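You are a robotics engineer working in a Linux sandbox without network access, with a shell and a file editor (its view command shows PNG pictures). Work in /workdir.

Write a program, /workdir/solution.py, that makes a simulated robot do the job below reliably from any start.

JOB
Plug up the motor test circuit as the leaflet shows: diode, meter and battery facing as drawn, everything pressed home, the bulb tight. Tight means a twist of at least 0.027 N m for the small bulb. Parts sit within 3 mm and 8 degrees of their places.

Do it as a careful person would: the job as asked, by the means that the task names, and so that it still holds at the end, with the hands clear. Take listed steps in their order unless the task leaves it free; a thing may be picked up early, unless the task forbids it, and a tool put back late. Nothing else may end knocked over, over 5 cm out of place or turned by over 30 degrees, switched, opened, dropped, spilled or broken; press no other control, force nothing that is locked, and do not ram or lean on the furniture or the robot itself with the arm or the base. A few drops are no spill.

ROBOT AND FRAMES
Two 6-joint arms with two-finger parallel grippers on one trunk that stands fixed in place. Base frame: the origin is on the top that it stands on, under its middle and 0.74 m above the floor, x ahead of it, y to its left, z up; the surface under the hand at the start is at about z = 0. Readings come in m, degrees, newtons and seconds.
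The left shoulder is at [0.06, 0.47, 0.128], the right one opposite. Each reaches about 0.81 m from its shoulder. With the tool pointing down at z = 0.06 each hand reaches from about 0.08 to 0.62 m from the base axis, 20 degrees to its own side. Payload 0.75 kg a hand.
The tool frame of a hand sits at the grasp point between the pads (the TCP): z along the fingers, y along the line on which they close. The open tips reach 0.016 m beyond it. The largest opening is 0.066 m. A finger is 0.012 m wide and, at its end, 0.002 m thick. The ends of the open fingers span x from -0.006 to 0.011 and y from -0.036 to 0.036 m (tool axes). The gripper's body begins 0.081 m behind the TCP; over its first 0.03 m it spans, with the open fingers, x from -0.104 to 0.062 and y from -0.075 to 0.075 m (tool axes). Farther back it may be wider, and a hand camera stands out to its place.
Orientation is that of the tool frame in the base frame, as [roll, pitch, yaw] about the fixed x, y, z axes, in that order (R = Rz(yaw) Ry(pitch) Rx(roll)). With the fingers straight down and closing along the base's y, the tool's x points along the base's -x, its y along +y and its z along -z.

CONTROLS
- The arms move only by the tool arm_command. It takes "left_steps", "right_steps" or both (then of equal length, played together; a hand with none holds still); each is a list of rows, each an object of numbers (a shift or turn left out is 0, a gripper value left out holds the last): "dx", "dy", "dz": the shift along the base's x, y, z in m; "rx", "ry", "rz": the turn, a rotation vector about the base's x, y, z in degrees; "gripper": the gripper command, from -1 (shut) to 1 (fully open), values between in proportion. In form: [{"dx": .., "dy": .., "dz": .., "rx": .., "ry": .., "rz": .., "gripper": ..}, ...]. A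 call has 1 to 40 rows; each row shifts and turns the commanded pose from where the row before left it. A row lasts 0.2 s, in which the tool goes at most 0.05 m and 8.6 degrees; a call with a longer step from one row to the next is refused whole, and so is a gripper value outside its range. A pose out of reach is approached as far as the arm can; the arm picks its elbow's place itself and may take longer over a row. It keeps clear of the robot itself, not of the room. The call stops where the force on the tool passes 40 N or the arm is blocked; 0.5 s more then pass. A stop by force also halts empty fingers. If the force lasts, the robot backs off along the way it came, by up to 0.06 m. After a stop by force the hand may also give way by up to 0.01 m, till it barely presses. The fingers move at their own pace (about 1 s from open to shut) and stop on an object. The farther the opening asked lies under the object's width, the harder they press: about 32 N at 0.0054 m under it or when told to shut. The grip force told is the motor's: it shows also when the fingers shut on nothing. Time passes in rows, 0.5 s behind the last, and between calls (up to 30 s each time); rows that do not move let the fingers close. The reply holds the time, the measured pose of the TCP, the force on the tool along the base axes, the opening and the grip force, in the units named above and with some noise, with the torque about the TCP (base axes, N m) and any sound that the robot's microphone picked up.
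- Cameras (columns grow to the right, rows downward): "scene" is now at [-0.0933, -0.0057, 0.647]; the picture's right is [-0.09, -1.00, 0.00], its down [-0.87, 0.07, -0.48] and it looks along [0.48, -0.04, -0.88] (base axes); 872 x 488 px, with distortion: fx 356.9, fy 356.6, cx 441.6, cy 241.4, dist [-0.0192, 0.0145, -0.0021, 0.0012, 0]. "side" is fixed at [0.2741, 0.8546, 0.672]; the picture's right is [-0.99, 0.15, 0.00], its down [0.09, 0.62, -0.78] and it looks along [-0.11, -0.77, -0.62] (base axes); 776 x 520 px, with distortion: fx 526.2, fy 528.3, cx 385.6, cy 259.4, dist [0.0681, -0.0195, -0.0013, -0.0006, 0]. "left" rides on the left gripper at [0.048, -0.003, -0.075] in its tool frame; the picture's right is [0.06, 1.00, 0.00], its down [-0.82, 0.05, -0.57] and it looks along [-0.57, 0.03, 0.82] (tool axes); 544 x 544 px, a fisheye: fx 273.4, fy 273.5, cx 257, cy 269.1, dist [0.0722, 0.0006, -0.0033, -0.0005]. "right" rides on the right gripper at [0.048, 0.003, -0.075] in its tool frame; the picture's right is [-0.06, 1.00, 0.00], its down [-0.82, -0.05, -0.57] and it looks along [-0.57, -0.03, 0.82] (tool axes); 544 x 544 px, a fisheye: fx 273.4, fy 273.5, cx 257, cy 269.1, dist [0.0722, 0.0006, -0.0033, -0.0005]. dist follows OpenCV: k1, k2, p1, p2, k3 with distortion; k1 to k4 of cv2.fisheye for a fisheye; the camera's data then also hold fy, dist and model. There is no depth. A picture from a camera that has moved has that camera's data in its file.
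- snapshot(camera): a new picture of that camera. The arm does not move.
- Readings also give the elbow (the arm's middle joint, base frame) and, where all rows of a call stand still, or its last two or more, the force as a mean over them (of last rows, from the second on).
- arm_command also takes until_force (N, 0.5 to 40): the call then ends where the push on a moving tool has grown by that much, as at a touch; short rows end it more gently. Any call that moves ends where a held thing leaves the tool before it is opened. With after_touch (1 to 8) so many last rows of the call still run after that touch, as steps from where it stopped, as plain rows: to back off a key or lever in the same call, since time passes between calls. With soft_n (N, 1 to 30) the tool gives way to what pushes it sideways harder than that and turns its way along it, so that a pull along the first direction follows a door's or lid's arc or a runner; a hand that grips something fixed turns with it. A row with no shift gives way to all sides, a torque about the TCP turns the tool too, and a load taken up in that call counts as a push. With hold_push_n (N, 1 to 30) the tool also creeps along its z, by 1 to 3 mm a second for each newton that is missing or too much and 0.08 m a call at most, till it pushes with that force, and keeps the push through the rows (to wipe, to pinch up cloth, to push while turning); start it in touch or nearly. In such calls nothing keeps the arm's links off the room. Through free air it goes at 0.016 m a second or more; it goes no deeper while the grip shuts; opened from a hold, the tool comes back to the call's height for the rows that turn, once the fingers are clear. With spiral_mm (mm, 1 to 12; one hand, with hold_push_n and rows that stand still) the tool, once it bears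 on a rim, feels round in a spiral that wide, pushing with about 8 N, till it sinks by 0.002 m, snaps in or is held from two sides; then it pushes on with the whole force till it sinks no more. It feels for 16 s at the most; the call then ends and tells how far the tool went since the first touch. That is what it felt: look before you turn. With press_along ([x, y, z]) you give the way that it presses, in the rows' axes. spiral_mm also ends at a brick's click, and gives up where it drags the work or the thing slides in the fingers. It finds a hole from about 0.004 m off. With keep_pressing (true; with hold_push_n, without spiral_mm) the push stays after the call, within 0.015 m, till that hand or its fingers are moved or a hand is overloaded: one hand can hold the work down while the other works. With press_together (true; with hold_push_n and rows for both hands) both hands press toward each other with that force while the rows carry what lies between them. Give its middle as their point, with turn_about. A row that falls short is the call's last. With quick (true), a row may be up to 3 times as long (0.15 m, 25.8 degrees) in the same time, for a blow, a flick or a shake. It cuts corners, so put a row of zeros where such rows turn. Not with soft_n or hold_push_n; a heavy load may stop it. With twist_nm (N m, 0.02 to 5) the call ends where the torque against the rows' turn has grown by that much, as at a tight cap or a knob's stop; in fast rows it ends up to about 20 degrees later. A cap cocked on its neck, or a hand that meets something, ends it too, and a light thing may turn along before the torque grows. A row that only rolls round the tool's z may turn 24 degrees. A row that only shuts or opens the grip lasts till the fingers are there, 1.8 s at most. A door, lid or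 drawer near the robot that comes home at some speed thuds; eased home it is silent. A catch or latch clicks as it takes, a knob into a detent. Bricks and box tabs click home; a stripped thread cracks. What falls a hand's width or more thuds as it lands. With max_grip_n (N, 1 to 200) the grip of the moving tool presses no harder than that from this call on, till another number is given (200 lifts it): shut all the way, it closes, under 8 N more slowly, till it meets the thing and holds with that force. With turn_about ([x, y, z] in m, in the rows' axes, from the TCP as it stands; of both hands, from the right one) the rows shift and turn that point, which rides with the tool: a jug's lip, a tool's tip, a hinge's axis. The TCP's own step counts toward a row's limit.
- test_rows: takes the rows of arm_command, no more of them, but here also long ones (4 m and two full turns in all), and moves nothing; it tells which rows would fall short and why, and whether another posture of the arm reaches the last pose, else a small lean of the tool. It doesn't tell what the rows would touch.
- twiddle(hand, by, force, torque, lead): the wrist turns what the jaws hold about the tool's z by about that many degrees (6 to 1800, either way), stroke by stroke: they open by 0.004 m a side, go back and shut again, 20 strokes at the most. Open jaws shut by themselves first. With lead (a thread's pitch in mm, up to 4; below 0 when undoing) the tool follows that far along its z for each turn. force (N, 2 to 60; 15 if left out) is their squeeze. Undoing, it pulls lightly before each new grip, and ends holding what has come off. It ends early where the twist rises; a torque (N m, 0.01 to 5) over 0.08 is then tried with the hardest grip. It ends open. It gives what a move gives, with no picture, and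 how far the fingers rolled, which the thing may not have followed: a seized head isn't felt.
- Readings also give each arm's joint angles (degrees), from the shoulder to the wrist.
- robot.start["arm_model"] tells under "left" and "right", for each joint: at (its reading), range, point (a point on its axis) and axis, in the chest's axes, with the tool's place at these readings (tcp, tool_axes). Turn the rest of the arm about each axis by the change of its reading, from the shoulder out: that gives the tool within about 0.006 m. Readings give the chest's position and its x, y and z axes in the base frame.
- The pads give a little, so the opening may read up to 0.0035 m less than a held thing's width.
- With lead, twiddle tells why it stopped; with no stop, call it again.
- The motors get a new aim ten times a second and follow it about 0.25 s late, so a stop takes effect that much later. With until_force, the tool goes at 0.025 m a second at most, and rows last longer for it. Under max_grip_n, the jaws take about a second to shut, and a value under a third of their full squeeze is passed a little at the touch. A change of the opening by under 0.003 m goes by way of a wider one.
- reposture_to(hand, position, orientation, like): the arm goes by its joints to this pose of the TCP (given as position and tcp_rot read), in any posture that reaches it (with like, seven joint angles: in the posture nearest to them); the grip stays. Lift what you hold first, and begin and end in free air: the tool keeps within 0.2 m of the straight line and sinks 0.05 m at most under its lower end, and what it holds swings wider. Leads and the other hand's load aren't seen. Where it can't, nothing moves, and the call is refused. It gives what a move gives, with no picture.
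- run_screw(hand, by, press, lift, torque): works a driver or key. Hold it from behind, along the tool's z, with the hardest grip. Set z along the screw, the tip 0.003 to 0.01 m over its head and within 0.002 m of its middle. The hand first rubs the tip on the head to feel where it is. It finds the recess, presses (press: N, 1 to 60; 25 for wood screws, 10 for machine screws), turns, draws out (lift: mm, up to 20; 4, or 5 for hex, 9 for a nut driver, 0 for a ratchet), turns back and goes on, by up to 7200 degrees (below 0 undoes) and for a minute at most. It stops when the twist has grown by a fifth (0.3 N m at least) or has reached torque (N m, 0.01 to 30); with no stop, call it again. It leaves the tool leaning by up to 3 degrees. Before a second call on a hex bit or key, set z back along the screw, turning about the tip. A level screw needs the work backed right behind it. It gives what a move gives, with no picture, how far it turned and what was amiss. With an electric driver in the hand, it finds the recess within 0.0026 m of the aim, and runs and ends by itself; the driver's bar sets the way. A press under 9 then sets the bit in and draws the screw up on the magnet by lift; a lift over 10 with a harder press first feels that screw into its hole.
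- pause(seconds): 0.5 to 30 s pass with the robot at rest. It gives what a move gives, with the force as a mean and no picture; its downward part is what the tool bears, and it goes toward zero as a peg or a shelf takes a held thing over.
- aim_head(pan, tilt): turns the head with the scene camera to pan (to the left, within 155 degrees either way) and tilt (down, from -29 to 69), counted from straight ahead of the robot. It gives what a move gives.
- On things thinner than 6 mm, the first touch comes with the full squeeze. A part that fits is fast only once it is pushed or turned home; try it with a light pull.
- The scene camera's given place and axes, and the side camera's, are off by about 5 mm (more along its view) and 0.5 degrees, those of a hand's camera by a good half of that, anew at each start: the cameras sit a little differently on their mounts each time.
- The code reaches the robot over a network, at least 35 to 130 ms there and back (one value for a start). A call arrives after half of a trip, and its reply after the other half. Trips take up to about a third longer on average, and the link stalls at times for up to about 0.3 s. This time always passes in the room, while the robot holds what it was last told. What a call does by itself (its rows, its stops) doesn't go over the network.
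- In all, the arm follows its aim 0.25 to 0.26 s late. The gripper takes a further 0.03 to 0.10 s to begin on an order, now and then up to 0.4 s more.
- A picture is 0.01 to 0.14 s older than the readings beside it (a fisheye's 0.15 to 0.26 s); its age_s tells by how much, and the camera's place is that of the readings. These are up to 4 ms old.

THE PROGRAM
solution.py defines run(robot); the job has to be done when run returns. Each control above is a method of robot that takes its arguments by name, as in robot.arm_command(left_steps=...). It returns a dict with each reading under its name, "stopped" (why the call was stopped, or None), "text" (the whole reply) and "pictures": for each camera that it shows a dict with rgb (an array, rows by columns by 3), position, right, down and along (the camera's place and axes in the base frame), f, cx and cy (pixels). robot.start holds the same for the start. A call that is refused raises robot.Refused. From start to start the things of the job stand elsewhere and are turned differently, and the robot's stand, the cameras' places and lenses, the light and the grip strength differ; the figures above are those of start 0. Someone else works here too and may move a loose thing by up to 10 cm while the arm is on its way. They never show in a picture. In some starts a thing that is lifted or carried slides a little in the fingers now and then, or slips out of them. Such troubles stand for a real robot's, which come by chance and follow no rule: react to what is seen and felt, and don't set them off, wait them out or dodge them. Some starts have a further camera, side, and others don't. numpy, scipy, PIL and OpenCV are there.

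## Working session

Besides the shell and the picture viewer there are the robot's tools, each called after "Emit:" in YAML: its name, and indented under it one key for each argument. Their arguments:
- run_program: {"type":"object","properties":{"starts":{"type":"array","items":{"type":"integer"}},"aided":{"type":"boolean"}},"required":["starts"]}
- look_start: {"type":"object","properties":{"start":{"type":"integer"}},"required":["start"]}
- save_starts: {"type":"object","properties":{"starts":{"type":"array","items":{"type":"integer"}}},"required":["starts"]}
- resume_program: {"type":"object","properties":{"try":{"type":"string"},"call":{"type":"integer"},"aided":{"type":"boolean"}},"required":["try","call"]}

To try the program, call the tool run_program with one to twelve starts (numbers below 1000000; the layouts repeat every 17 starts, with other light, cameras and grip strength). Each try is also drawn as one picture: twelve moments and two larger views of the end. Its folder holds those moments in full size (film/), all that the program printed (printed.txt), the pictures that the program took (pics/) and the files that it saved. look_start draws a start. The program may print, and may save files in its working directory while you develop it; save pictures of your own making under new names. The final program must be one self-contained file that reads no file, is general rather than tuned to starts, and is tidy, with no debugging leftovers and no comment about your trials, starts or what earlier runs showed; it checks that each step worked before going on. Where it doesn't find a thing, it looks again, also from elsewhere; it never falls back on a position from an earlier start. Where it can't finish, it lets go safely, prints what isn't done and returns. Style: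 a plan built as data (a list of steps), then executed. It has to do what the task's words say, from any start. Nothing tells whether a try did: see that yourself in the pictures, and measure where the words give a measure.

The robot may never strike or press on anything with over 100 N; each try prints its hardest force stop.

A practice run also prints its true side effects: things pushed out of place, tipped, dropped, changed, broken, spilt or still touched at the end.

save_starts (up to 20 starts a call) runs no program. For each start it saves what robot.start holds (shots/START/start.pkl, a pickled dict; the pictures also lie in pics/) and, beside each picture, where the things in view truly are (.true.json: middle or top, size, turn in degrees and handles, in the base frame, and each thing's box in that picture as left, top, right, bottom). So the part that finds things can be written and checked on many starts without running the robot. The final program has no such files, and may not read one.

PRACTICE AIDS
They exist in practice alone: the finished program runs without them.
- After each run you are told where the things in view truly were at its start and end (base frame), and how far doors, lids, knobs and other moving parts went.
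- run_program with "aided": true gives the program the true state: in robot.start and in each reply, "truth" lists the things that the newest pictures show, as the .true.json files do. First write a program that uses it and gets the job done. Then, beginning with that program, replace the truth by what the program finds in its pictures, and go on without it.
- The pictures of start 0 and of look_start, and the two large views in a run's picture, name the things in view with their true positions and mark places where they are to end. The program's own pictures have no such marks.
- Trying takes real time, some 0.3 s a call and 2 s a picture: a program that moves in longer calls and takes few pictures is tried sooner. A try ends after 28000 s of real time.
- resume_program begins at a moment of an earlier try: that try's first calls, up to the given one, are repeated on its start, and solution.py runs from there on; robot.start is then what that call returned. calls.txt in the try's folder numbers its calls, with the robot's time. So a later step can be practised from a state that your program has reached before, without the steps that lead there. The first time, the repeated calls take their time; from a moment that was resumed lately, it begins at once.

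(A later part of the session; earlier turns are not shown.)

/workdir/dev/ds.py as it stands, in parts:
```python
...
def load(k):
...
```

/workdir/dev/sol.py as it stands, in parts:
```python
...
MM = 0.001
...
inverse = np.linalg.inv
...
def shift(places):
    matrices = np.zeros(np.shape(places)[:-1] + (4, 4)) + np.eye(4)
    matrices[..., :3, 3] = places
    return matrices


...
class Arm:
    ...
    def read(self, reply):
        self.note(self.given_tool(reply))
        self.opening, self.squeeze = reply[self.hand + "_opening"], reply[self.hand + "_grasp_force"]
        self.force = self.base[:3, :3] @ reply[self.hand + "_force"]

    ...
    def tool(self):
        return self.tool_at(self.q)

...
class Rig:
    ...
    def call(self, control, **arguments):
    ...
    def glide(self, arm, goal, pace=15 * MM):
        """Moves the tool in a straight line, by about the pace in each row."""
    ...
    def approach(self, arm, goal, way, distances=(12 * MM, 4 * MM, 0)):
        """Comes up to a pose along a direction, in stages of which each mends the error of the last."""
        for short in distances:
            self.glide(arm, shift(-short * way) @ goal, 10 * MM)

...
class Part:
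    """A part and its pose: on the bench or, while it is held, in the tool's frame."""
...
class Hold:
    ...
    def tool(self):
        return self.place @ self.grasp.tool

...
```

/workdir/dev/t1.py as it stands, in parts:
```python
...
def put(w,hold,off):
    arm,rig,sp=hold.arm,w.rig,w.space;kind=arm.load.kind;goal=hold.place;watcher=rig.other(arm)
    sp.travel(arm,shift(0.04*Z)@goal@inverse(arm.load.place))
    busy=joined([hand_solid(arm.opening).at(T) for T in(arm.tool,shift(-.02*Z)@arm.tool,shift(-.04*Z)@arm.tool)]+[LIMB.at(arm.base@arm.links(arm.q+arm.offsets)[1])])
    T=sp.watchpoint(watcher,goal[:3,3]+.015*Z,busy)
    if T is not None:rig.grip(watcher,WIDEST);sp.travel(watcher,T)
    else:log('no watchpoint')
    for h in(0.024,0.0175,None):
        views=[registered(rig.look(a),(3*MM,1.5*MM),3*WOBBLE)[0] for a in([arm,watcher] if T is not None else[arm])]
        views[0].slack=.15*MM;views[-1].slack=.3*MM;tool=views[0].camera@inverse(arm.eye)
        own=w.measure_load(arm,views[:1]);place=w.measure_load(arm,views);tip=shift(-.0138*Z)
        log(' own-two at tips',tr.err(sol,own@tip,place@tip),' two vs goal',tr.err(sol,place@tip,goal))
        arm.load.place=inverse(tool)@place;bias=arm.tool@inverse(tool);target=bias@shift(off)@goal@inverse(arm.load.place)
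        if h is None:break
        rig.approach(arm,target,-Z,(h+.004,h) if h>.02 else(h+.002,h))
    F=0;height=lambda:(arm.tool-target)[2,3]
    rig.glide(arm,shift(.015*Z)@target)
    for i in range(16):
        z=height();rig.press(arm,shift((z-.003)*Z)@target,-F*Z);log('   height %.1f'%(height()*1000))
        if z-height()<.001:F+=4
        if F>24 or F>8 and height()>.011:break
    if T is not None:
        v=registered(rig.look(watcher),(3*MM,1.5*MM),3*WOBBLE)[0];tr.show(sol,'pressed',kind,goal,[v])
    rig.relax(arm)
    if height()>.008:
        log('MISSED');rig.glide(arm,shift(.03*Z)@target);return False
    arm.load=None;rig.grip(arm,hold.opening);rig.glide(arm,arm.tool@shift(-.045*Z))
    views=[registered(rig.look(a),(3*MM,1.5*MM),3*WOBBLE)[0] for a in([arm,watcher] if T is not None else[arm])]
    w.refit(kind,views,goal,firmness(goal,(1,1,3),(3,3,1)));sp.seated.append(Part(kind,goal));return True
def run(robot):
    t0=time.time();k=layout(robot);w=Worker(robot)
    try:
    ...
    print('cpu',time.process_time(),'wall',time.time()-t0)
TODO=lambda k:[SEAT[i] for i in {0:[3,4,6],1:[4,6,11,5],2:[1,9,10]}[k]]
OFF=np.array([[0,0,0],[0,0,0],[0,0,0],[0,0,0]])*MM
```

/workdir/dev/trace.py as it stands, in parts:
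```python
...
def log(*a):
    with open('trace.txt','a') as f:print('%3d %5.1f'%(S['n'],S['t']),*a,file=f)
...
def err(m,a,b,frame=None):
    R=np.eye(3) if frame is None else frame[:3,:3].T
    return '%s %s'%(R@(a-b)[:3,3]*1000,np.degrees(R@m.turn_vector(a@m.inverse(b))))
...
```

```bash
cd /workdir/dev; python3 - <<'E'
s=open('t1.py').read()
a=s.index("        arm.load.place=inverse(tool)@place");b=s.index("    if T is not None:\n        v=")
s=s[:a]+'''        arm.load.place=inverse(tool)@own;bias=arm.tool@inverse(tool);target=bias@shift(off)@goal@inverse(arm.load.place)
        if h is None:break
        rig.approach(arm,target,-Z,(h+.004,h) if h>.02 else(h+.002,h))
    F=0;height=lambda:(arm.tool-target)[2,3]
    rig.glide(arm,shift(.015*Z)@target)
    r=rig.call('arm_command',**{arm.hand+'_steps':[{'dx':0}]},hold_push_n=14,spiral_mm=3,press_along=[0,0,-1]);arm.aim=arm.q
    log(' spiral off',off*1000,tr.err(sol,arm.tool,target),arm.force)
    rig.call('pause',seconds=1);log(' after',tr.err(sol,arm.tool,target),arm.force)
'''+s[b:]
s=s.replace("for h in(0.024,0.0175,None)","for h in(0.018,None)").replace("(h+.004,h) if h>.02 else(h+.002,h)","(h+.008,h+.003,h)")
s=s.replace("{0:[3,4,6],1:[4,6,11,5],2:[1,9,10]}","{0:[3,4,6,8],1:[4,6,11,5],2:[1,9,10,7]}").replace("OFF=np.array([[0,0,0],[0,0,0],[0,0,0],[0,0,0]])*MM","OFF=np.array([[0,0,0],[1.5,0,0],[0,2,0],[-1.8,1.8,0]])*MM")
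s=s.replace("        if T is not None:rig.grip","        if T is not None:rig.grip")
s=s.replace("sp.seated.append(Part(kind,goal));return True","sp.seated.append(Part(kind,goal))\n    if T is not None:rig.glide(watcher,shift(.03*Z)@watcher.tool@shift(-.04*Z))\n    return True")
open('t1.py','w').write(s)
E
cp t1.py ../solution.py; python3 -c "import t1"
```

```text
(no output)
```

Emit:
run_program:
  starts: [0,1,2]
  aided: true

```text
start 0: the program ran to its end; ended at 267 s after 149 calls; force stops 0; side effects: none; picture: runs/010_start0/film.png
truly, at the start (base frame, m): link plug middle [0.12, 0.292, 0.007], turned -149.0 degrees; current meter middle [0.223, 0.389, 0.015], turned 9.0 degrees; bulb holder middle [0.441, 0.416, 0.01], turned -153.0 degrees; link plug middle [0.426, 0.18, 0.019], turned -147.0 degrees; fuse plug middle [0.164, 0.273, 0.018], turned 84.0 degrees; battery plug middle [0.379, 0.271, 0.029], turned -12.0 degrees; diode plug middle [0.465, -0.458, 0.018], turned 93.0 degrees; link plug middle [0.189, -0.125, 0.019], turned 131.0 degrees; resistor plug middle [0.152, -0.266, 0.01], turned -154.0 degrees; motor plug middle [0.394, -0.251, 0.028], turned 22.0 degrees; link plug middle [0.205, -0.353, 0.019], turned -14.0 degrees; speed control middle [0.512, -0.376, 0.015], turned -127.0 degrees; small bulb middle [0.219, -0.01, 0.026], turned -97.0 degrees; control knob middle [0.131, 0.142, 0.008], turned -17.0 degrees; test propeller middle [0.224, -0.27, 0.027], turned -90.0 degrees; motor test board middle [0.34, 0.0, 0.024], turned -90.0 degrees
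truly, at the end (base frame, m): link plug middle [0.12, 0.292, 0.007], turned -149.0 degrees; current meter middle [0.223, 0.389, 0.015], turned 9.0 degrees; bulb holder middle [0.441, 0.416, 0.01], turned -153.0 degrees; link plug middle [0.285, -0.036, 0.04], turned -90.0 degrees; fuse plug middle [0.164, 0.273, 0.018], turned 84.0 degrees; battery plug middle [0.379, 0.271, 0.029], turned -12.0 degrees; diode plug middle [0.397, -0.037, 0.041], turned -90.0 degrees; link plug middle [0.189, -0.125, 0.019], turned 131.0 degrees; resistor plug middle [0.152, -0.266, 0.01], turned -154.0 degrees; motor plug middle [0.394, -0.251, 0.028], turned 22.0 degrees; link plug middle [0.205, -0.353, 0.019], turned -14.0 degrees; speed control middle [0.512, -0.376, 0.015], turned -127.0 degrees; small bulb middle [0.219, -0.01, 0.026], turned -97.0 degrees; control knob middle [0.131, 0.142, 0.008], turned -17.0 degrees; test propeller middle [0.224, -0.27, 0.027], turned -90.0 degrees; motor test board middle [0.341, -0.001, 0.024], turned -90.0 degrees
f(self,arm,g,*a,**k);log('  glide',arm.hand,'%.0f'%(d*1000),'err',err(m,arm.tool,g),'dq',np.round(np.degrees(arm.q-arm.joints_for(g)),2).tolist())
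                             ~^^^^^^^^^^^^^^^^^^^
  File "/workdir/dev/sol.py", line 984, in glide
    self.run_along(arm, path)
    ~~~~~~~~~~~~~~^^^^^^^^^^^
  File "/workdir/dev/sol.py", line 964, in run_along
    self.play(arm, rows)
    ~~~~~~~~~^^^^^^^^^^^
  File "/workdir/dev/sol.py", line 958, in play
    raise Setback(f"the {arm.hand} arm was stopped: {reply['stopped'] or 'out of reach'}")
sol.Setback: the left arm was stopped: out of reach

cpu 15.205434552 wall 371.38288378715515

start 1: the program ran to its end; ended at 153 s after 92 calls; force stops 0; side effects: none; picture: runs/010_start1/film.png
truly, at the start (base frame, m): link plug middle [0.14, 0.347, 0.007], turned 3.0 degrees; current meter middle [0.332, 0.339, 0.019], turned 132.0 degrees; bulb holder middle [0.224, 0.361, 0.01], turned 49.0 degrees; link plug middle [0.234, 0.144, 0.019], turned 59.0 degrees; fuse plug middle [0.208, 0.195, 0.022], turned -72.0 degrees; battery plug middle [0.407, 0.341, 0.022], turned -96.0 degrees; diode plug middle [0.39, -0.467, 0.018], turned 18.0 degrees; link plug middle [0.23, -0.448, 0.018], turned -14.0 degrees; resistor plug middle [0.213, -0.223, 0.022], turned -177.0 degrees; motor plug middle [0.275, -0.345, 0.028], turned -18.0 degrees; link plug middle [0.128, -0.183, 0.019], turned 51.0 degrees; speed control middle [0.458, -0.418, 0.02], turned -106.0 degrees; small bulb middle [0.401, 0.237, 0.026], turned 48.0 degrees; control knob middle [0.148, 0.163, 0.02], turned 121.0 degrees; test propeller middle [0.174, -0.32, 0.027], turned -90.0 degrees; motor test board middle [0.29, -0.05, 0.024], turned -90.0 degrees
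truly, at the end (base frame, m): link plug middle [0.14, 0.347, 0.007], turned 3.0 degrees; current meter middle [0.36, 0.423, 0.017], turned 96.0 degrees; bulb holder middle [0.224, 0.361, 0.01], turned 49.0 degrees; link plug middle [0.234, 0.144, 0.019], turned 59.0 degrees; fuse plug middle [0.208, 0.195, 0.022], turned -72.0 degrees; battery plug middle [0.406, 0.341, 0.021], turned -96.0 degrees; diode plug middle [0.346, -0.086, 0.045], turned -90.0 degrees; link plug middle [0.23, -0.448, 0.018], turned -14.0 degrees; resistor plug middle [0.213, -0.223, 0.022], turned -177.0 degrees; motor plug middle [0.275, -0.345, 0.028], turned -18.0 degrees; link plug middle [0.128, -0.183, 0.019], turned 51.0 degrees; speed control middle [0.458, -0.418, 0.02], turned -106.0 degrees; small bulb middle [0.401, 0.237, 0.026], turned 48.0 degrees; control knob middle [0.148, 0.163, 0.02], turned 121.0 degrees; test propeller middle [0.174, -0.32, 0.027], turned -90.0 degrees; motor test board middle [0.29, -0.05, 0.024], turned -90.0 degrees
Traceback (most recent call last):
  File "solution.py", line 53, in run
    w.pick(p,route[0],views)
    ~~~~~~^^^^^^^^^^^^^^^^^^
  File "/workdir/dev/sol.py", line 1605, in pick
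    self.shut_on(arm, hold.grasp, part)
    ~~~~~~~~~~~~^^^^^^^^^^^^^^^^^^^^^^^
  File "/workdir/dev/sol.py", line 1585, in shut_on
    raise Setback(f"the fingers missed the {part.kind.name}")
sol.Setback: the fingers missed the meter

cpu 10.429964797 wall 202.66525077819824

start 2: the program ran to its end; ended at 172 s after 103 calls; force stops 0; side effects: none; picture: runs/010_start2/film.png
truly, at the start (base frame, m): link plug middle [0.267, 0.306, 0.019], turned -9.0 degrees; current meter middle [0.392, 0.331, 0.019], turned -141.0 degrees; bulb holder middle [0.327, 0.112, 0.032], turned 2.0 degrees; link plug middle [0.172, 0.372, 0.007], turned 29.0 degrees; fuse plug middle [0.307, 0.369, 0.018], turned 149.0 degrees; battery plug middle [0.077, 0.189, 0.015], turned -142.0 degrees; diode plug middle [0.282, -0.447, 0.018], turned 88.0 degrees; link plug middle [0.094, -0.299, 0.007], turned -152.0 degrees; resistor plug middle [0.224, -0.238, 0.022], turned 63.0 degrees; motor plug middle [0.075, -0.241, 0.016], turned -16.0 degrees; link plug middle [0.442, -0.282, 0.014], turned -177.0 degrees; speed control middle [0.275, -0.345, 0.027], turned 108.0 degrees; small bulb middle [0.426, 0.141, 0.026], turned 132.0 degrees; control knob middle [0.415, 0.048, 0.02], turned -38.0 degrees; test propeller middle [0.174, -0.32, 0.027], turned -90.0 degrees; motor test board middle [0.29, -0.05, 0.024], turned -90.0 degrees
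truly, at the end (base frame, m): link plug middle [0.267, 0.306, 0.019], turned -9.0 degrees; current meter middle [0.392, 0.331, 0.019], turned -141.0 degrees; bulb holder middle [0.327, 0.112, 0.032], turned 2.0 degrees; link plug middle [0.172, 0.372, 0.007], turned 29.0 degrees; fuse plug middle [0.353, 0.441, 0.01], turned 122.0 degrees; battery plug middle [0.077, 0.189, 0.015], turned -142.0 degrees; diode plug middle [0.282, -0.447, 0.018], turned 88.0 degrees; link plug middle [0.291, 0.057, 0.041], turned -90.0 degrees; resistor plug middle [0.224, -0.238, 0.022], turned 63.0 degrees; motor plug middle [0.075, -0.241, 0.016], turned -16.0 degrees; link plug middle [0.442, -0.282, 0.014], turned -177.0 degrees; speed control middle [0.275, -0.345, 0.027], turned 108.0 degrees; small bulb middle [0.426, 0.141, 0.026], turned 132.0 degrees; control knob middle [0.415, 0.048, 0.02], turned -38.0 degrees; test propeller middle [0.174, -0.32, 0.027], turned -90.0 degrees; motor test board middle [0.291, -0.05, 0.024], turned -90.0 degrees
Traceback (most recent call last):
  File "solution.py", line 53, in run
    w.pick(p,route[0],views)
    ~~~~~~^^^^^^^^^^^^^^^^^^
  File "/workdir/dev/sol.py", line 1605, in pick
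    self.shut_on(arm, hold.grasp, part)
    ~~~~~~~~~~~~^^^^^^^^^^^^^^^^^^^^^^^
  File "/workdir/dev/sol.py", line 1585, in shut_on
    raise Setback(f"the fingers missed the {part.kind.name}")
sol.Setback: the fingers missed the fuse

cpu 11.148638731 wall 235.60939359664917
```

```bash
cd /workdir/dev; wc -l src/*.py *.py; cat src/10_head.py src/20_body.py
```

```text
   121 src/10_head.py
   191 src/20_body.py
   104 src/30_parts.py
    37 src/35_hand.py
   369 src/40_vision.py
   193 src/50_arm.py
   153 src/55_calib.py
   119 src/60_space.py
   185 src/70_grasp.py
   169 src/80_job.py
    33 basic.py
    37 bd0.py
    35 boot.py
     4 build.py
    20 cal0.py
    21 cal1.py
    34 cam0.py
    11 crops.py
    18 dbg.py
    50 drv.py
    35 ds.py
    25 ev1.py
    37 evcal.py
    37 evcal2.py
    52 evcal3.py
    25 evplan.py
    23 kin.py
    39 resid.py
     9 sheet.py
  1639 sol.py
    14 stiff.py
    59 t1.py
    20 tips.py
    73 trace.py
  3991 total
"""Plugs up the motor test circuit in the order of its leaflet.

The arms are first calibrated against the sockets of the board.  Each part is then found by
its colour, measured by fitting its model to pictures of the hand cameras, picked up, passed
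from hand to hand until it is held the right way up, set in its place and pressed home.
Poses are 4 x 4 matrices in the bench frame: the table top under the middle of the board,
x ahead, y to the left, z up.  Lengths are in metres, those of the models in millimetres.
"""
import copy
import heapq
import itertools
from dataclasses import dataclass, field
from functools import cache, cached_property

import cv2
import numpy as np
from scipy.ndimage import gaussian_filter
from scipy.optimize import least_squares
from scipy.spatial import ConvexHull
from scipy.spatial.transform import Rotation

MM = 0.001
DEG = np.pi / 180
HANDS = ("left", "right")
OTHER = {"left": "right", "right": "left"}
X, Y, Z = np.eye(3)
inverse = np.linalg.inv


class Setback(Exception):
    """Something did not go as meant; the step can be begun again."""


# ---------------------------------------------------------------- poses

def turn(vector):
    return cv2.Rodrigues(np.asarray(vector, float))[0]


def turn_vector(rotation):
    return Rotation.from_matrix(rotation[:3, :3]).as_rotvec()


def pose(rotation=np.eye(3), place=(0, 0, 0)):
    matrix = np.eye(4)
    matrix[:3, :3], matrix[:3, 3] = rotation, place
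    return matrix


def shift(places):
    matrices = np.zeros(np.shape(places)[:-1] + (4, 4)) + np.eye(4)
    matrices[..., :3, 3] = places
    return matrices


def apply(matrices, points):
    origins = matrices[..., None, :3, 3] if matrices.ndim > 2 else matrices[:3, 3]
    return points @ np.swapaxes(matrices[..., :3, :3], -1, -2) + origins


def about(axis, angles):
    """The poses turned by each of the angles about the x, y or z axis."""
    matrices = np.zeros(np.shape(angles) + (4, 4)) + np.eye(4)
    i, j = (np.argmax(axis) + 1) % 3, (np.argmax(axis) + 2) % 3
    matrices[..., i, i] = matrices[..., j, j] = np.cos(angles)
    matrices[..., j, i], matrices[..., i, j] = np.sin(angles), -np.sin(angles)
    return matrices


def products(*choices):
    """All products of one pose out of each of the choices, in their order."""
    poses = np.eye(4)[None]
    for choice in choices:
        poses = (poses[:, None] @ np.reshape(choice, (1, -1, 4, 4))).reshape(-1, 4, 4)
    return poses


def unit(vectors):
    return vectors / np.maximum(np.linalg.norm(vectors, axis=-1, keepdims=True), 1e-12)


def axes_from(z, y):
    """The rotation with this z axis, and its y axis as near to the given one as can be."""
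    z = unit(np.asarray(z, float))
    y = unit(y - z * (y @ z))
    return np.array([np.cross(y, z), y, z]).T


def nudge(vector):
    """The pose of a shift (first three numbers) and a turn (last three)."""
    return pose(turn(vector[3:]), vector[:3])


def as_vector(matrix):
    return np.r_[matrix[:3, 3], turn_vector(matrix)]


def angle(a, b):
    return np.arccos(np.clip((np.sum(a[:3, :3] * b[:3, :3]) - 1) / 2, -1, 1))


def distance(a, b):
    return np.linalg.norm(a[:3, 3] - b[:3, 3])


def between(a, b, share):
    rotation = turn(share * turn_vector(b[:3, :3] @ a[:3, :3].T)) @ a[:3, :3]
    return pose(rotation, a[:3, 3] + share * (b[:3, 3] - a[:3, 3]))


def sphere(count):
    """Directions spread evenly all round."""
    z = 1 - (2 * np.arange(count) + 1) / count
    around = np.arange(count) * np.pi * (3 - np.sqrt(5))
    return np.c_[np.sqrt(1 - z * z) * np.cos(around), np.sqrt(1 - z * z) * np.sin(around), z]


def lattice(*axes):
    return np.stack(np.meshgrid(*axes, indexing="ij"), -1).reshape(-1, len(axes))


# ---------------------------------------------------------------- solid models

@dataclass
class Piece:
    """A convex solid: a stack of rings of corners, anticlockwise and from the bottom up."""
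    rings: np.ndarray
    colour: str = ""
    bevel: float = 0.0


def stack(*floors, colour="", bevel=0.0):
    rings = [[(x, y, z) for x, y in outline] for outline, z in floors]
    return Piece(np.array(rings, float) * MM, colour, bevel * MM)


def prism(outline, bottom, top, colour="", bevel=0.0):
    return stack((outline, bottom), (outline, top), colour=colour, bevel=bevel)


def rectangle(length, width, x=0.0, y=0.0):
    return [(x + i * length / 2, y + j * width / 2) for i, j in ((-1, -1), (1, -1), (1, 1), (-1, 1))]


def box(length, width, bottom, top, colour="", x=0.0, y=0.0, bevel=0.0):
    return prism(rectangle(length, width, x, y), bottom, top, colour, bevel)


def lathe(profile, colour="", x=0.0, y=0.0, sides=16):
    around = (np.arange(sides) + 0.5) * 2 * np.pi / sides
    rings = [np.c_[x + r * np.cos(around), y + r * np.sin(around), np.full(sides, z)] for r, z in profile]
    return Piece(np.array(rings) * MM, colour)


def mark(outline, level, colour="white"):
    return prism(outline, level, level + 0.1, colour)


def moved(piece, matrix):
    return Piece(apply(matrix, piece.rings), piece.colour, piece.bevel)


SIGHTS = sphere(300)


class Solid:
    """A union of convex pieces, given by the planes of their faces and each piece's first face."""

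    def __init__(self, normals, levels, firsts):
        self.normals, self.levels, self.firsts = normals, levels, firsts

    def gaps(self, points):
        """How far the points lie outside the solid; below zero inside."""
        heights = self.normals @ points.reshape(-1, 3).T - self.levels[:, None]
        tops = [heights[a:b].max(0) for a, b in zip(self.firsts, [*self.firsts[1:], None])]
        return np.min(tops, 0).reshape(points.shape[:-1])

    def hits(self, eye, points, margin=0.0):
        """Where the rays from the eye enter each piece, as a share of the way to the points."""
        slopes = (points - eye) @ self.normals.T
        shares = (self.levels + margin - self.normals @ eye) / np.where(slopes == 0, 1e-12, slopes)
        enter = np.maximum.reduceat(np.where(slopes < 0, shares, -np.inf), self.firsts, axis=-1)
        leave = np.minimum.reduceat(np.where(slopes >= 0, shares, np.inf), self.firsts, axis=-1)
        return np.where((enter < leave) & (leave > 0), enter, np.inf)

    def at(self, place):
        normals = self.normals @ place[:3, :3].T
        return Solid(normals, self.levels + normals @ place[:3, 3], self.firsts)

    def near(self, point, radius):
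        """Those of the pieces that come within the radius of the point, and at least one."""
        gaps = np.maximum.reduceat(self.normals @ point - self.levels, self.firsts)
        counts = np.diff([*self.firsts, len(self.levels)])
        keep = gaps <= max(radius, gaps.min())
        faces = np.repeat(keep, counts)
        return Solid(self.normals[faces], self.levels[faces], np.cumsum(counts[keep]) - counts[keep])


def joined(solids):
    starts = np.cumsum([0] + [len(solid.levels) for solid in solids])
    return Solid(np.vstack([solid.normals for solid in solids]), np.hstack([solid.levels for solid in solids]),
                 np.hstack([solid.firsts + start for solid, start in zip(solids, starts)]))


class Body(Solid):
    """A solid with colours, and with points strewn over its edges and faces."""

    def __init__(self, *pieces, spacing=1.5 * MM):
        self.pieces, self.spacing = pieces, spacing
        self.faces = [(index, corners) for index, piece in enumerate(pieces) for corners in self.facets(piece)]
        normals = unit(np.array([np.cross(c, np.roll(c, -1, 0)).sum(0) for _, c in self.faces]))
        super().__init__(normals, np.array([np.max(c @ n) for (_, c), n in zip(self.faces, normals)]),
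                         np.searchsorted([index for index, _ in self.faces], np.arange(len(pieces))))
        self.corners = np.vstack([piece.rings.reshape(-1, 3) for piece in pieces])
        self.colours = np.array([piece.colour for piece in pieces] + [""])
        self.bevels = np.array([piece.bevel for piece in pieces])
        self.middle = (self.corners.min(0) + self.corners.max(0)) / 2
        self.radius = np.linalg.norm(self.corners - self.middle, axis=1).max()

    @staticmethod
    def facets(piece):
        rings = piece.rings
        yield rings[0, ::-1]
        yield rings[-1]
        for low, high in zip(rings, rings[1:]):
            for i in range(len(low)):
                yield np.array([low[i - 1], low[i], high[i], high[i - 1]])

    def first_piece(self, eye, points):
        """The piece that the eye sees in the direction of each point, or -1."""
        shares = self.hits(eye, points)
        return np.where(np.isfinite(shares.min(-1)), shares.argmin(-1), -1)

    @cached_property
    def cloud(self):
        """Points all over the body, to test it against other solids."""
        return np.vstack([self.corners, self.edges[0], self.skin[0]])

    @cached_property
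    def edges(self):
        """Points on the edges: place, direction, the two faces' normals, piece and length."""
        waiting, rows = {}, []
        for (index, corners), normal in zip(self.faces, self.normals):
            for a, b in zip(corners, np.roll(corners, -1, 0)):
                other = waiting.pop((index, b.tobytes(), a.tobytes()), None)
                length = np.linalg.norm(b - a)
                if other is None:
                    waiting[index, a.tobytes(), b.tobytes()] = normal
                elif length > 0.3 * MM:
                    count = max(1, round(length / self.spacing))
                    rows += [np.r_[a + (b - a) * (i + 0.5) / count, (b - a) / length, normal, other, index,
                                   length / count] for i in range(count)]
        rows = np.array(rows)
        return rows[:, 0:3], rows[:, 3:6], rows[:, 6:9], rows[:, 9:12], rows[:, 12].astype(int), rows[:, 13]

    def outline(self, eye):
        """The edges seen from the eye: points, outward directions, whether on a rim, lengths, colours."""
        points, along, first, second, piece, length = self.edges
        sight = unit(points - eye)
        facing = np.sum(first * sight, 1), np.sum(second * sight, 1)
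        rim = (facing[0] < 0) != (facing[1] < 0)
        fold = (np.maximum(*facing) < -0.12) & (np.sum(first * second, 1) < 0.6)
        across = np.cross(along, sight)
        slant = np.linalg.norm(across, axis=1)
        keep = (rim | fold) & (slant > 0.3)
        points, piece, rim, ridge, length = (a[keep] for a in (points, piece, rim, first + second, length * slant))
        out = unit(across[keep] * np.sum(across[keep] * ridge, 1, keepdims=True))
        bevel = self.bevels[piece, None]
        points = points + bevel * (np.where(rim[:, None], out, unit(ridge)) - 1.25 * ridge)
        inner, outer = (self.first_piece(eye, points + side * out) for side in (-0.45 * MM, 0.45 * MM + bevel))
        keep = (inner == piece) & np.where(rim, self.colours[outer] != self.colours[piece], outer == piece)
        return points[keep], out[keep], rim[keep], length[keep] / MM, self.colours[piece[keep]]

    @cached_property
    def skin(self):
        """Points on the open faces: place, normal, piece and area."""
        rows = []
        for index, piece in enumerate(self.pieces):
            fans = [(c[0], c[i], c[i + 1]) for j, c in self.faces if j == index for i in range(1, len(c) - 1)]
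            a, b, c = np.array(fans).transpose(1, 0, 2)
            normals = np.cross(b - a, c - a)
            areas = np.linalg.norm(normals, axis=1) / 2
            count = int(np.clip(areas.sum() / (2 * self.spacing) ** 2, 24, 320))
            k = np.arange(count) + 0.5
            fan = np.searchsorted(np.cumsum(areas), k * areas.sum() / count)
            u, v = k * 0.754878 % 1, k * 0.569840 % 1
            u, v = np.where(u + v > 1, [1 - u, 1 - v], [u, v])[..., None]
            places = a[fan] + u * (b - a)[fan] + v * (c - a)[fan]
            rows.append(np.c_[places, unit(normals[fan]), np.full(count, index), np.full(count, areas.sum() / count)])
        rows = np.vstack(rows)
        rows = rows[self.gaps(rows[:, :3] + 0.05 * MM * rows[:, 3:6]) > 0]
        return rows[:, 0:3], rows[:, 3:6], rows[:, 6].astype(int), rows[:, 7]

    @cached_property
    def exposure(self):
        """For each of the SIGHTS, the area that each point of the skin shows."""
        places, normals, _, areas = self.skin
        free = [self.hits(self.middle + 0.15 * d, places + 0.05 * MM * normals).min(1) > 0.9999 for d in SIGHTS]
        return (np.maximum(SIGHTS @ normals.T, 0) * areas / MM ** 2 * free).astype(np.float32)

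    @cached_property
    def sketches(self):
        """For each of the SIGHTS, some points of the outline with outward directions and weights."""
        rows = []
        for direction in SIGHTS:
            points, out, rim, length, colour = self.outline(self.middle + 0.15 * direction)
            weight = np.cumsum(length * np.where(rim, 1, 0.5) * np.where(colour == "steel", 0.7, 1))
            chosen = np.searchsorted(weight, (np.arange(80) + 0.5) * weight[-1] / 80)
            rows.append(np.c_[points[chosen], out[chosen], np.full(80, weight[-1] / 80)])
        return np.float32(rows)
```

```bash
cd /workdir/dev; cat src/30_parts.py src/35_hand.py
```

```text
# ---------------------------------------------------------------- the parts

@dataclass(eq=False)
class Kind:
    """A sort of part.  Its origin is in the middle of the face on which it sits, z up."""
    name: str
    body: Body
    core: np.ndarray
    symmetry: int = 2
    squeeze: float = 200

    @property
    def colour(self):
        return self.body.pieces[0].colour

    @property
    def chief_colours(self):
        return {"meter": ("teal", "white"), "battery": ("orange", "label")}.get(self.name, (self.colour,))

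    @property
    def reach(self):
        return np.linalg.norm(self.body.corners - self.core, axis=1).max()

    @property
    def girth(self):
        """The mean size of the first and chief piece."""
        return max(np.ptp(self.body.pieces[0].rings, axis=(0, 1)).mean(), self.body.radius * 0.7)

    @cached_property
    def attitudes(self):
        """Rotations that cover all ways in which the part can lie."""
        spins = np.arange(0, 360 / self.symmetry, 18) if self.symmetry else [0]
        return np.array([axes_from(d, Z) @ turn(spin * DEG * Z) for d in sphere(130) for spin in spins])

    @cached_property
    def resting(self):
        """The rotations in which the part can lie on a level surface."""
        ups = [X, Z, -Z]
        if self.symmetry:
            hull = ConvexHull(self.body.corners)
            a, b, c = hull.points[hull.simplices].transpose(1, 0, 2)
            areas = np.linalg.norm(np.cross(b - a, c - a), axis=1) / 2
            ups += [-X, Y, -Y]
            for i in np.argsort(-areas):
                up = -hull.equations[i, :3]
                if areas[i] > 150 * MM ** 2 and abs(up[0]) < 0.1 and np.max(np.array(ups) @ up) < np.cos(4 * DEG):
                    ups.append(up)
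        return np.array([turn(yaw * DEG * Z) @ axes_from(up, np.roll(up, 1) + 0.1).T
                         for up in ups for yaw in range(0, 360, 10 if self.symmetry or up[0] else 360)])


def plug(name, length, width, height, colour, *more, symmetry=2, core=None):
    pins = [lathe([(0.7, -13.8), (1.75, -11), (1.75, 0)], "steel", x=x, sides=10) for x in (-9.5, 9.5)]
    body = Body(box(length, width, 0, height, colour, bevel=0.8), *pins, *more)
    return Kind(name, body, (core or height / 2) * MM * Z, symmetry)


def blade(bearing):
    around = np.arange(14) * 2 * np.pi / 14
    outline = np.c_[18.9 + 15.5 * np.cos(around), 12.1 * np.sin(around) * (1 + 0.1 * np.cos(around))]
    return moved(prism(outline, -0.4, 0.4, "lime"), about(Z, bearing * DEG) @ shift(3.75 * MM * Z) @ about(X, 20 * DEG))


LINK = plug("link", 32, 14, 22, "black", mark(rectangle(26, 1.4), 22))
DIODE = plug("diode", 36, 20, 22, "blue", mark(rectangle(9, 1.8, x=-10.5), 22),
             mark([(-6, -6.5), (5, 0), (-6, 6.5)], 22), mark(rectangle(2.6, 13, x=6.3), 22),
             mark(rectangle(7.4, 1.8, x=11.3), 22), symmetry=1)
RESISTOR = plug("resistor", 36, 20, 22, "purple", mark(rectangle(16, 8), 22),
                mark(rectangle(7, 1.8, x=-11.5), 22), mark(rectangle(7, 1.8, x=11.5), 22))
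FUSE = plug("fuse", 36, 20, 22, "green", mark(rectangle(30, 1.8), 22),
            *[mark(rectangle(16, 1.4, y=y), 22) for y in (-3.6, 3.6)],
            *[mark(rectangle(1.4, 5.8, x=x), 22) for x in (-7.3, 7.3)])
METER = plug("meter", 46, 34, 24, "teal", mark(rectangle(40.5, 21, y=3.7), 24), symmetry=1)
HOLDER = plug("bulb holder", 36, 20, 14, "white", lathe([(7, 14), (7, 26)], "brass"))
CONTROL = plug("speed control", 36, 30, 20, "yellow", lathe([(3, 20), (3, 29), (1.8, 32)], "steel", sides=12))
MOTOR = plug("motor", 38, 34, 14, "red", lathe([(14, 14), (14, 52)], "steel", sides=24),
             lathe([(5, 52), (5, 54)], "steel", sides=12), lathe([(1, 54), (1, 66)], "steel", sides=8))
BATTERY = plug("battery", 56, 30, 12, "orange", box(45, 26, 12, 29, "label", x=-1.5, bevel=1.0),
               mark(rectangle(12.6, 24.6, x=-17.1), 29, "black"), mark(rectangle(2.4, 24.6, x=19.2), 29, "black"),
               lathe([(5.6, 29), (5.6, 29.1)], "cream", x=11.5, y=-4.2),
               *[box(3.4, 7, 17, 24, "steel", x=22.7, y=y) for y in (-6.3, 6.3)], symmetry=1, core=13)
BULB = Kind("bulb", Body(lathe([(7.5, 0), (7.7, 9), (6.6, 14.5), (3.2, 19)], "cream", sides=20),
                         lathe([(3, -9), (4.2, -7.5), (4.2, 0)], "steel", sides=12)), 9 * MM * Z, 0, 12)
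KNOB = Kind("knob", Body(lathe([(10.9, 0), (10.9, 13), (9.9, 15)], "black", sides=24),
                         lathe([(7.7, 15), (7.7, 15.1)], "steel", sides=24)), 7.5 * MM * Z, 0)
PROPELLER = Kind("propeller", Body(lathe([(5, 0), (5, 8.5), (3.5, 10.5)], "lime"), *map(blade, (0, 120, 240))),
                 5 * MM * Z, 3)

# ---------------------------------------------------------------- the bench

BOARD_TOP = 36 * MM
SOCKETS = lattice([56, 0, -56], [108, 36, -36, -108], [36]).reshape(3, 4, 3) * MM
BLOCKS = lattice([90, 20, -50], [-320, -230, 230, 320], [28]) * MM
FIXTURE = Body(box(290, 740, -20, 12, x=-13), box(180, 300, 0, 36), box(192, 84, 0, 26), box(60, 314, 0, 26),
               *[box(22, 40, 0, z, x=x, y=y) for x, y, z in BLOCKS / MM],
               lathe([(11, 0), (11, 26)], x=-120, y=230, sides=8), box(3000, 3000, -100, 0))
# The leaflet on its stand, and a keep-out bank for whatever lies on either side of it.
BACKDROP = Body(stack((rectangle(215, 430, x=272), 0), (rectangle(55, 430, x=345), 275)),
                stack((rectangle(300, 1300, x=350), 0), (rectangle(260, 1300, x=370), 110)))
# The camera's pole and the feet of the arms, in the robot's base frame.
STANDS = Body(lathe([(55, 0), (55, 25)], sides=8), lathe([(25, 0), (25, 700)], sides=8),
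              *[lathe([(r, 0), (r, top)], x=60, y=y, sides=8) for y in (-470, 470) for r, top in ((110, 8), (72, 165))])


# ---------------------------------------------------------------- the hands

WIDEST = 66 * MM
TIP = np.array([2.75, 0, 16]) * MM
TIP_WIDTH = 11.5 * MM


def finger(side):
    """A finger in the tool's frame, with the hand shut: a wedge that grows from its tip."""
    sections = ((-45, -10, 23, 24), (16, -3, 8.5, 2))
    wedge = stack(*[(rectangle(high - low, thick, (low + high) / 2, side * thick / 2), z)
                    for z, low, high, thick in sections])
    return Body(wedge, box(46, 26, -81, -42, x=11, y=side * 13), spacing=4 * MM)


FINGERS = {side: finger(side) for side in (-1, 1)}
PALM = Body(box(70, 150, -125, -78, x=5), box(106, 56, -135, -78, x=-53), box(34, 36, -110, -65, x=47),
            box(90, 90, -235, -125), spacing=14 * MM)
LIMB = Body(box(70, 70, 40, 335), spacing=35 * MM)


def finger_solid(opening):
    return joined([body.at(shift(side * opening / 2 * Y)) for side, body in FINGERS.items()])


def hand_solid(opening):
    return joined([finger_solid(opening), PALM])


def finger_cloud(opening):
    return np.vstack([body.cloud + side * opening / 2 * Y for side, body in FINGERS.items()])


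def hand_cloud(opening):
    return np.vstack([finger_cloud(opening), PALM.cloud])
```

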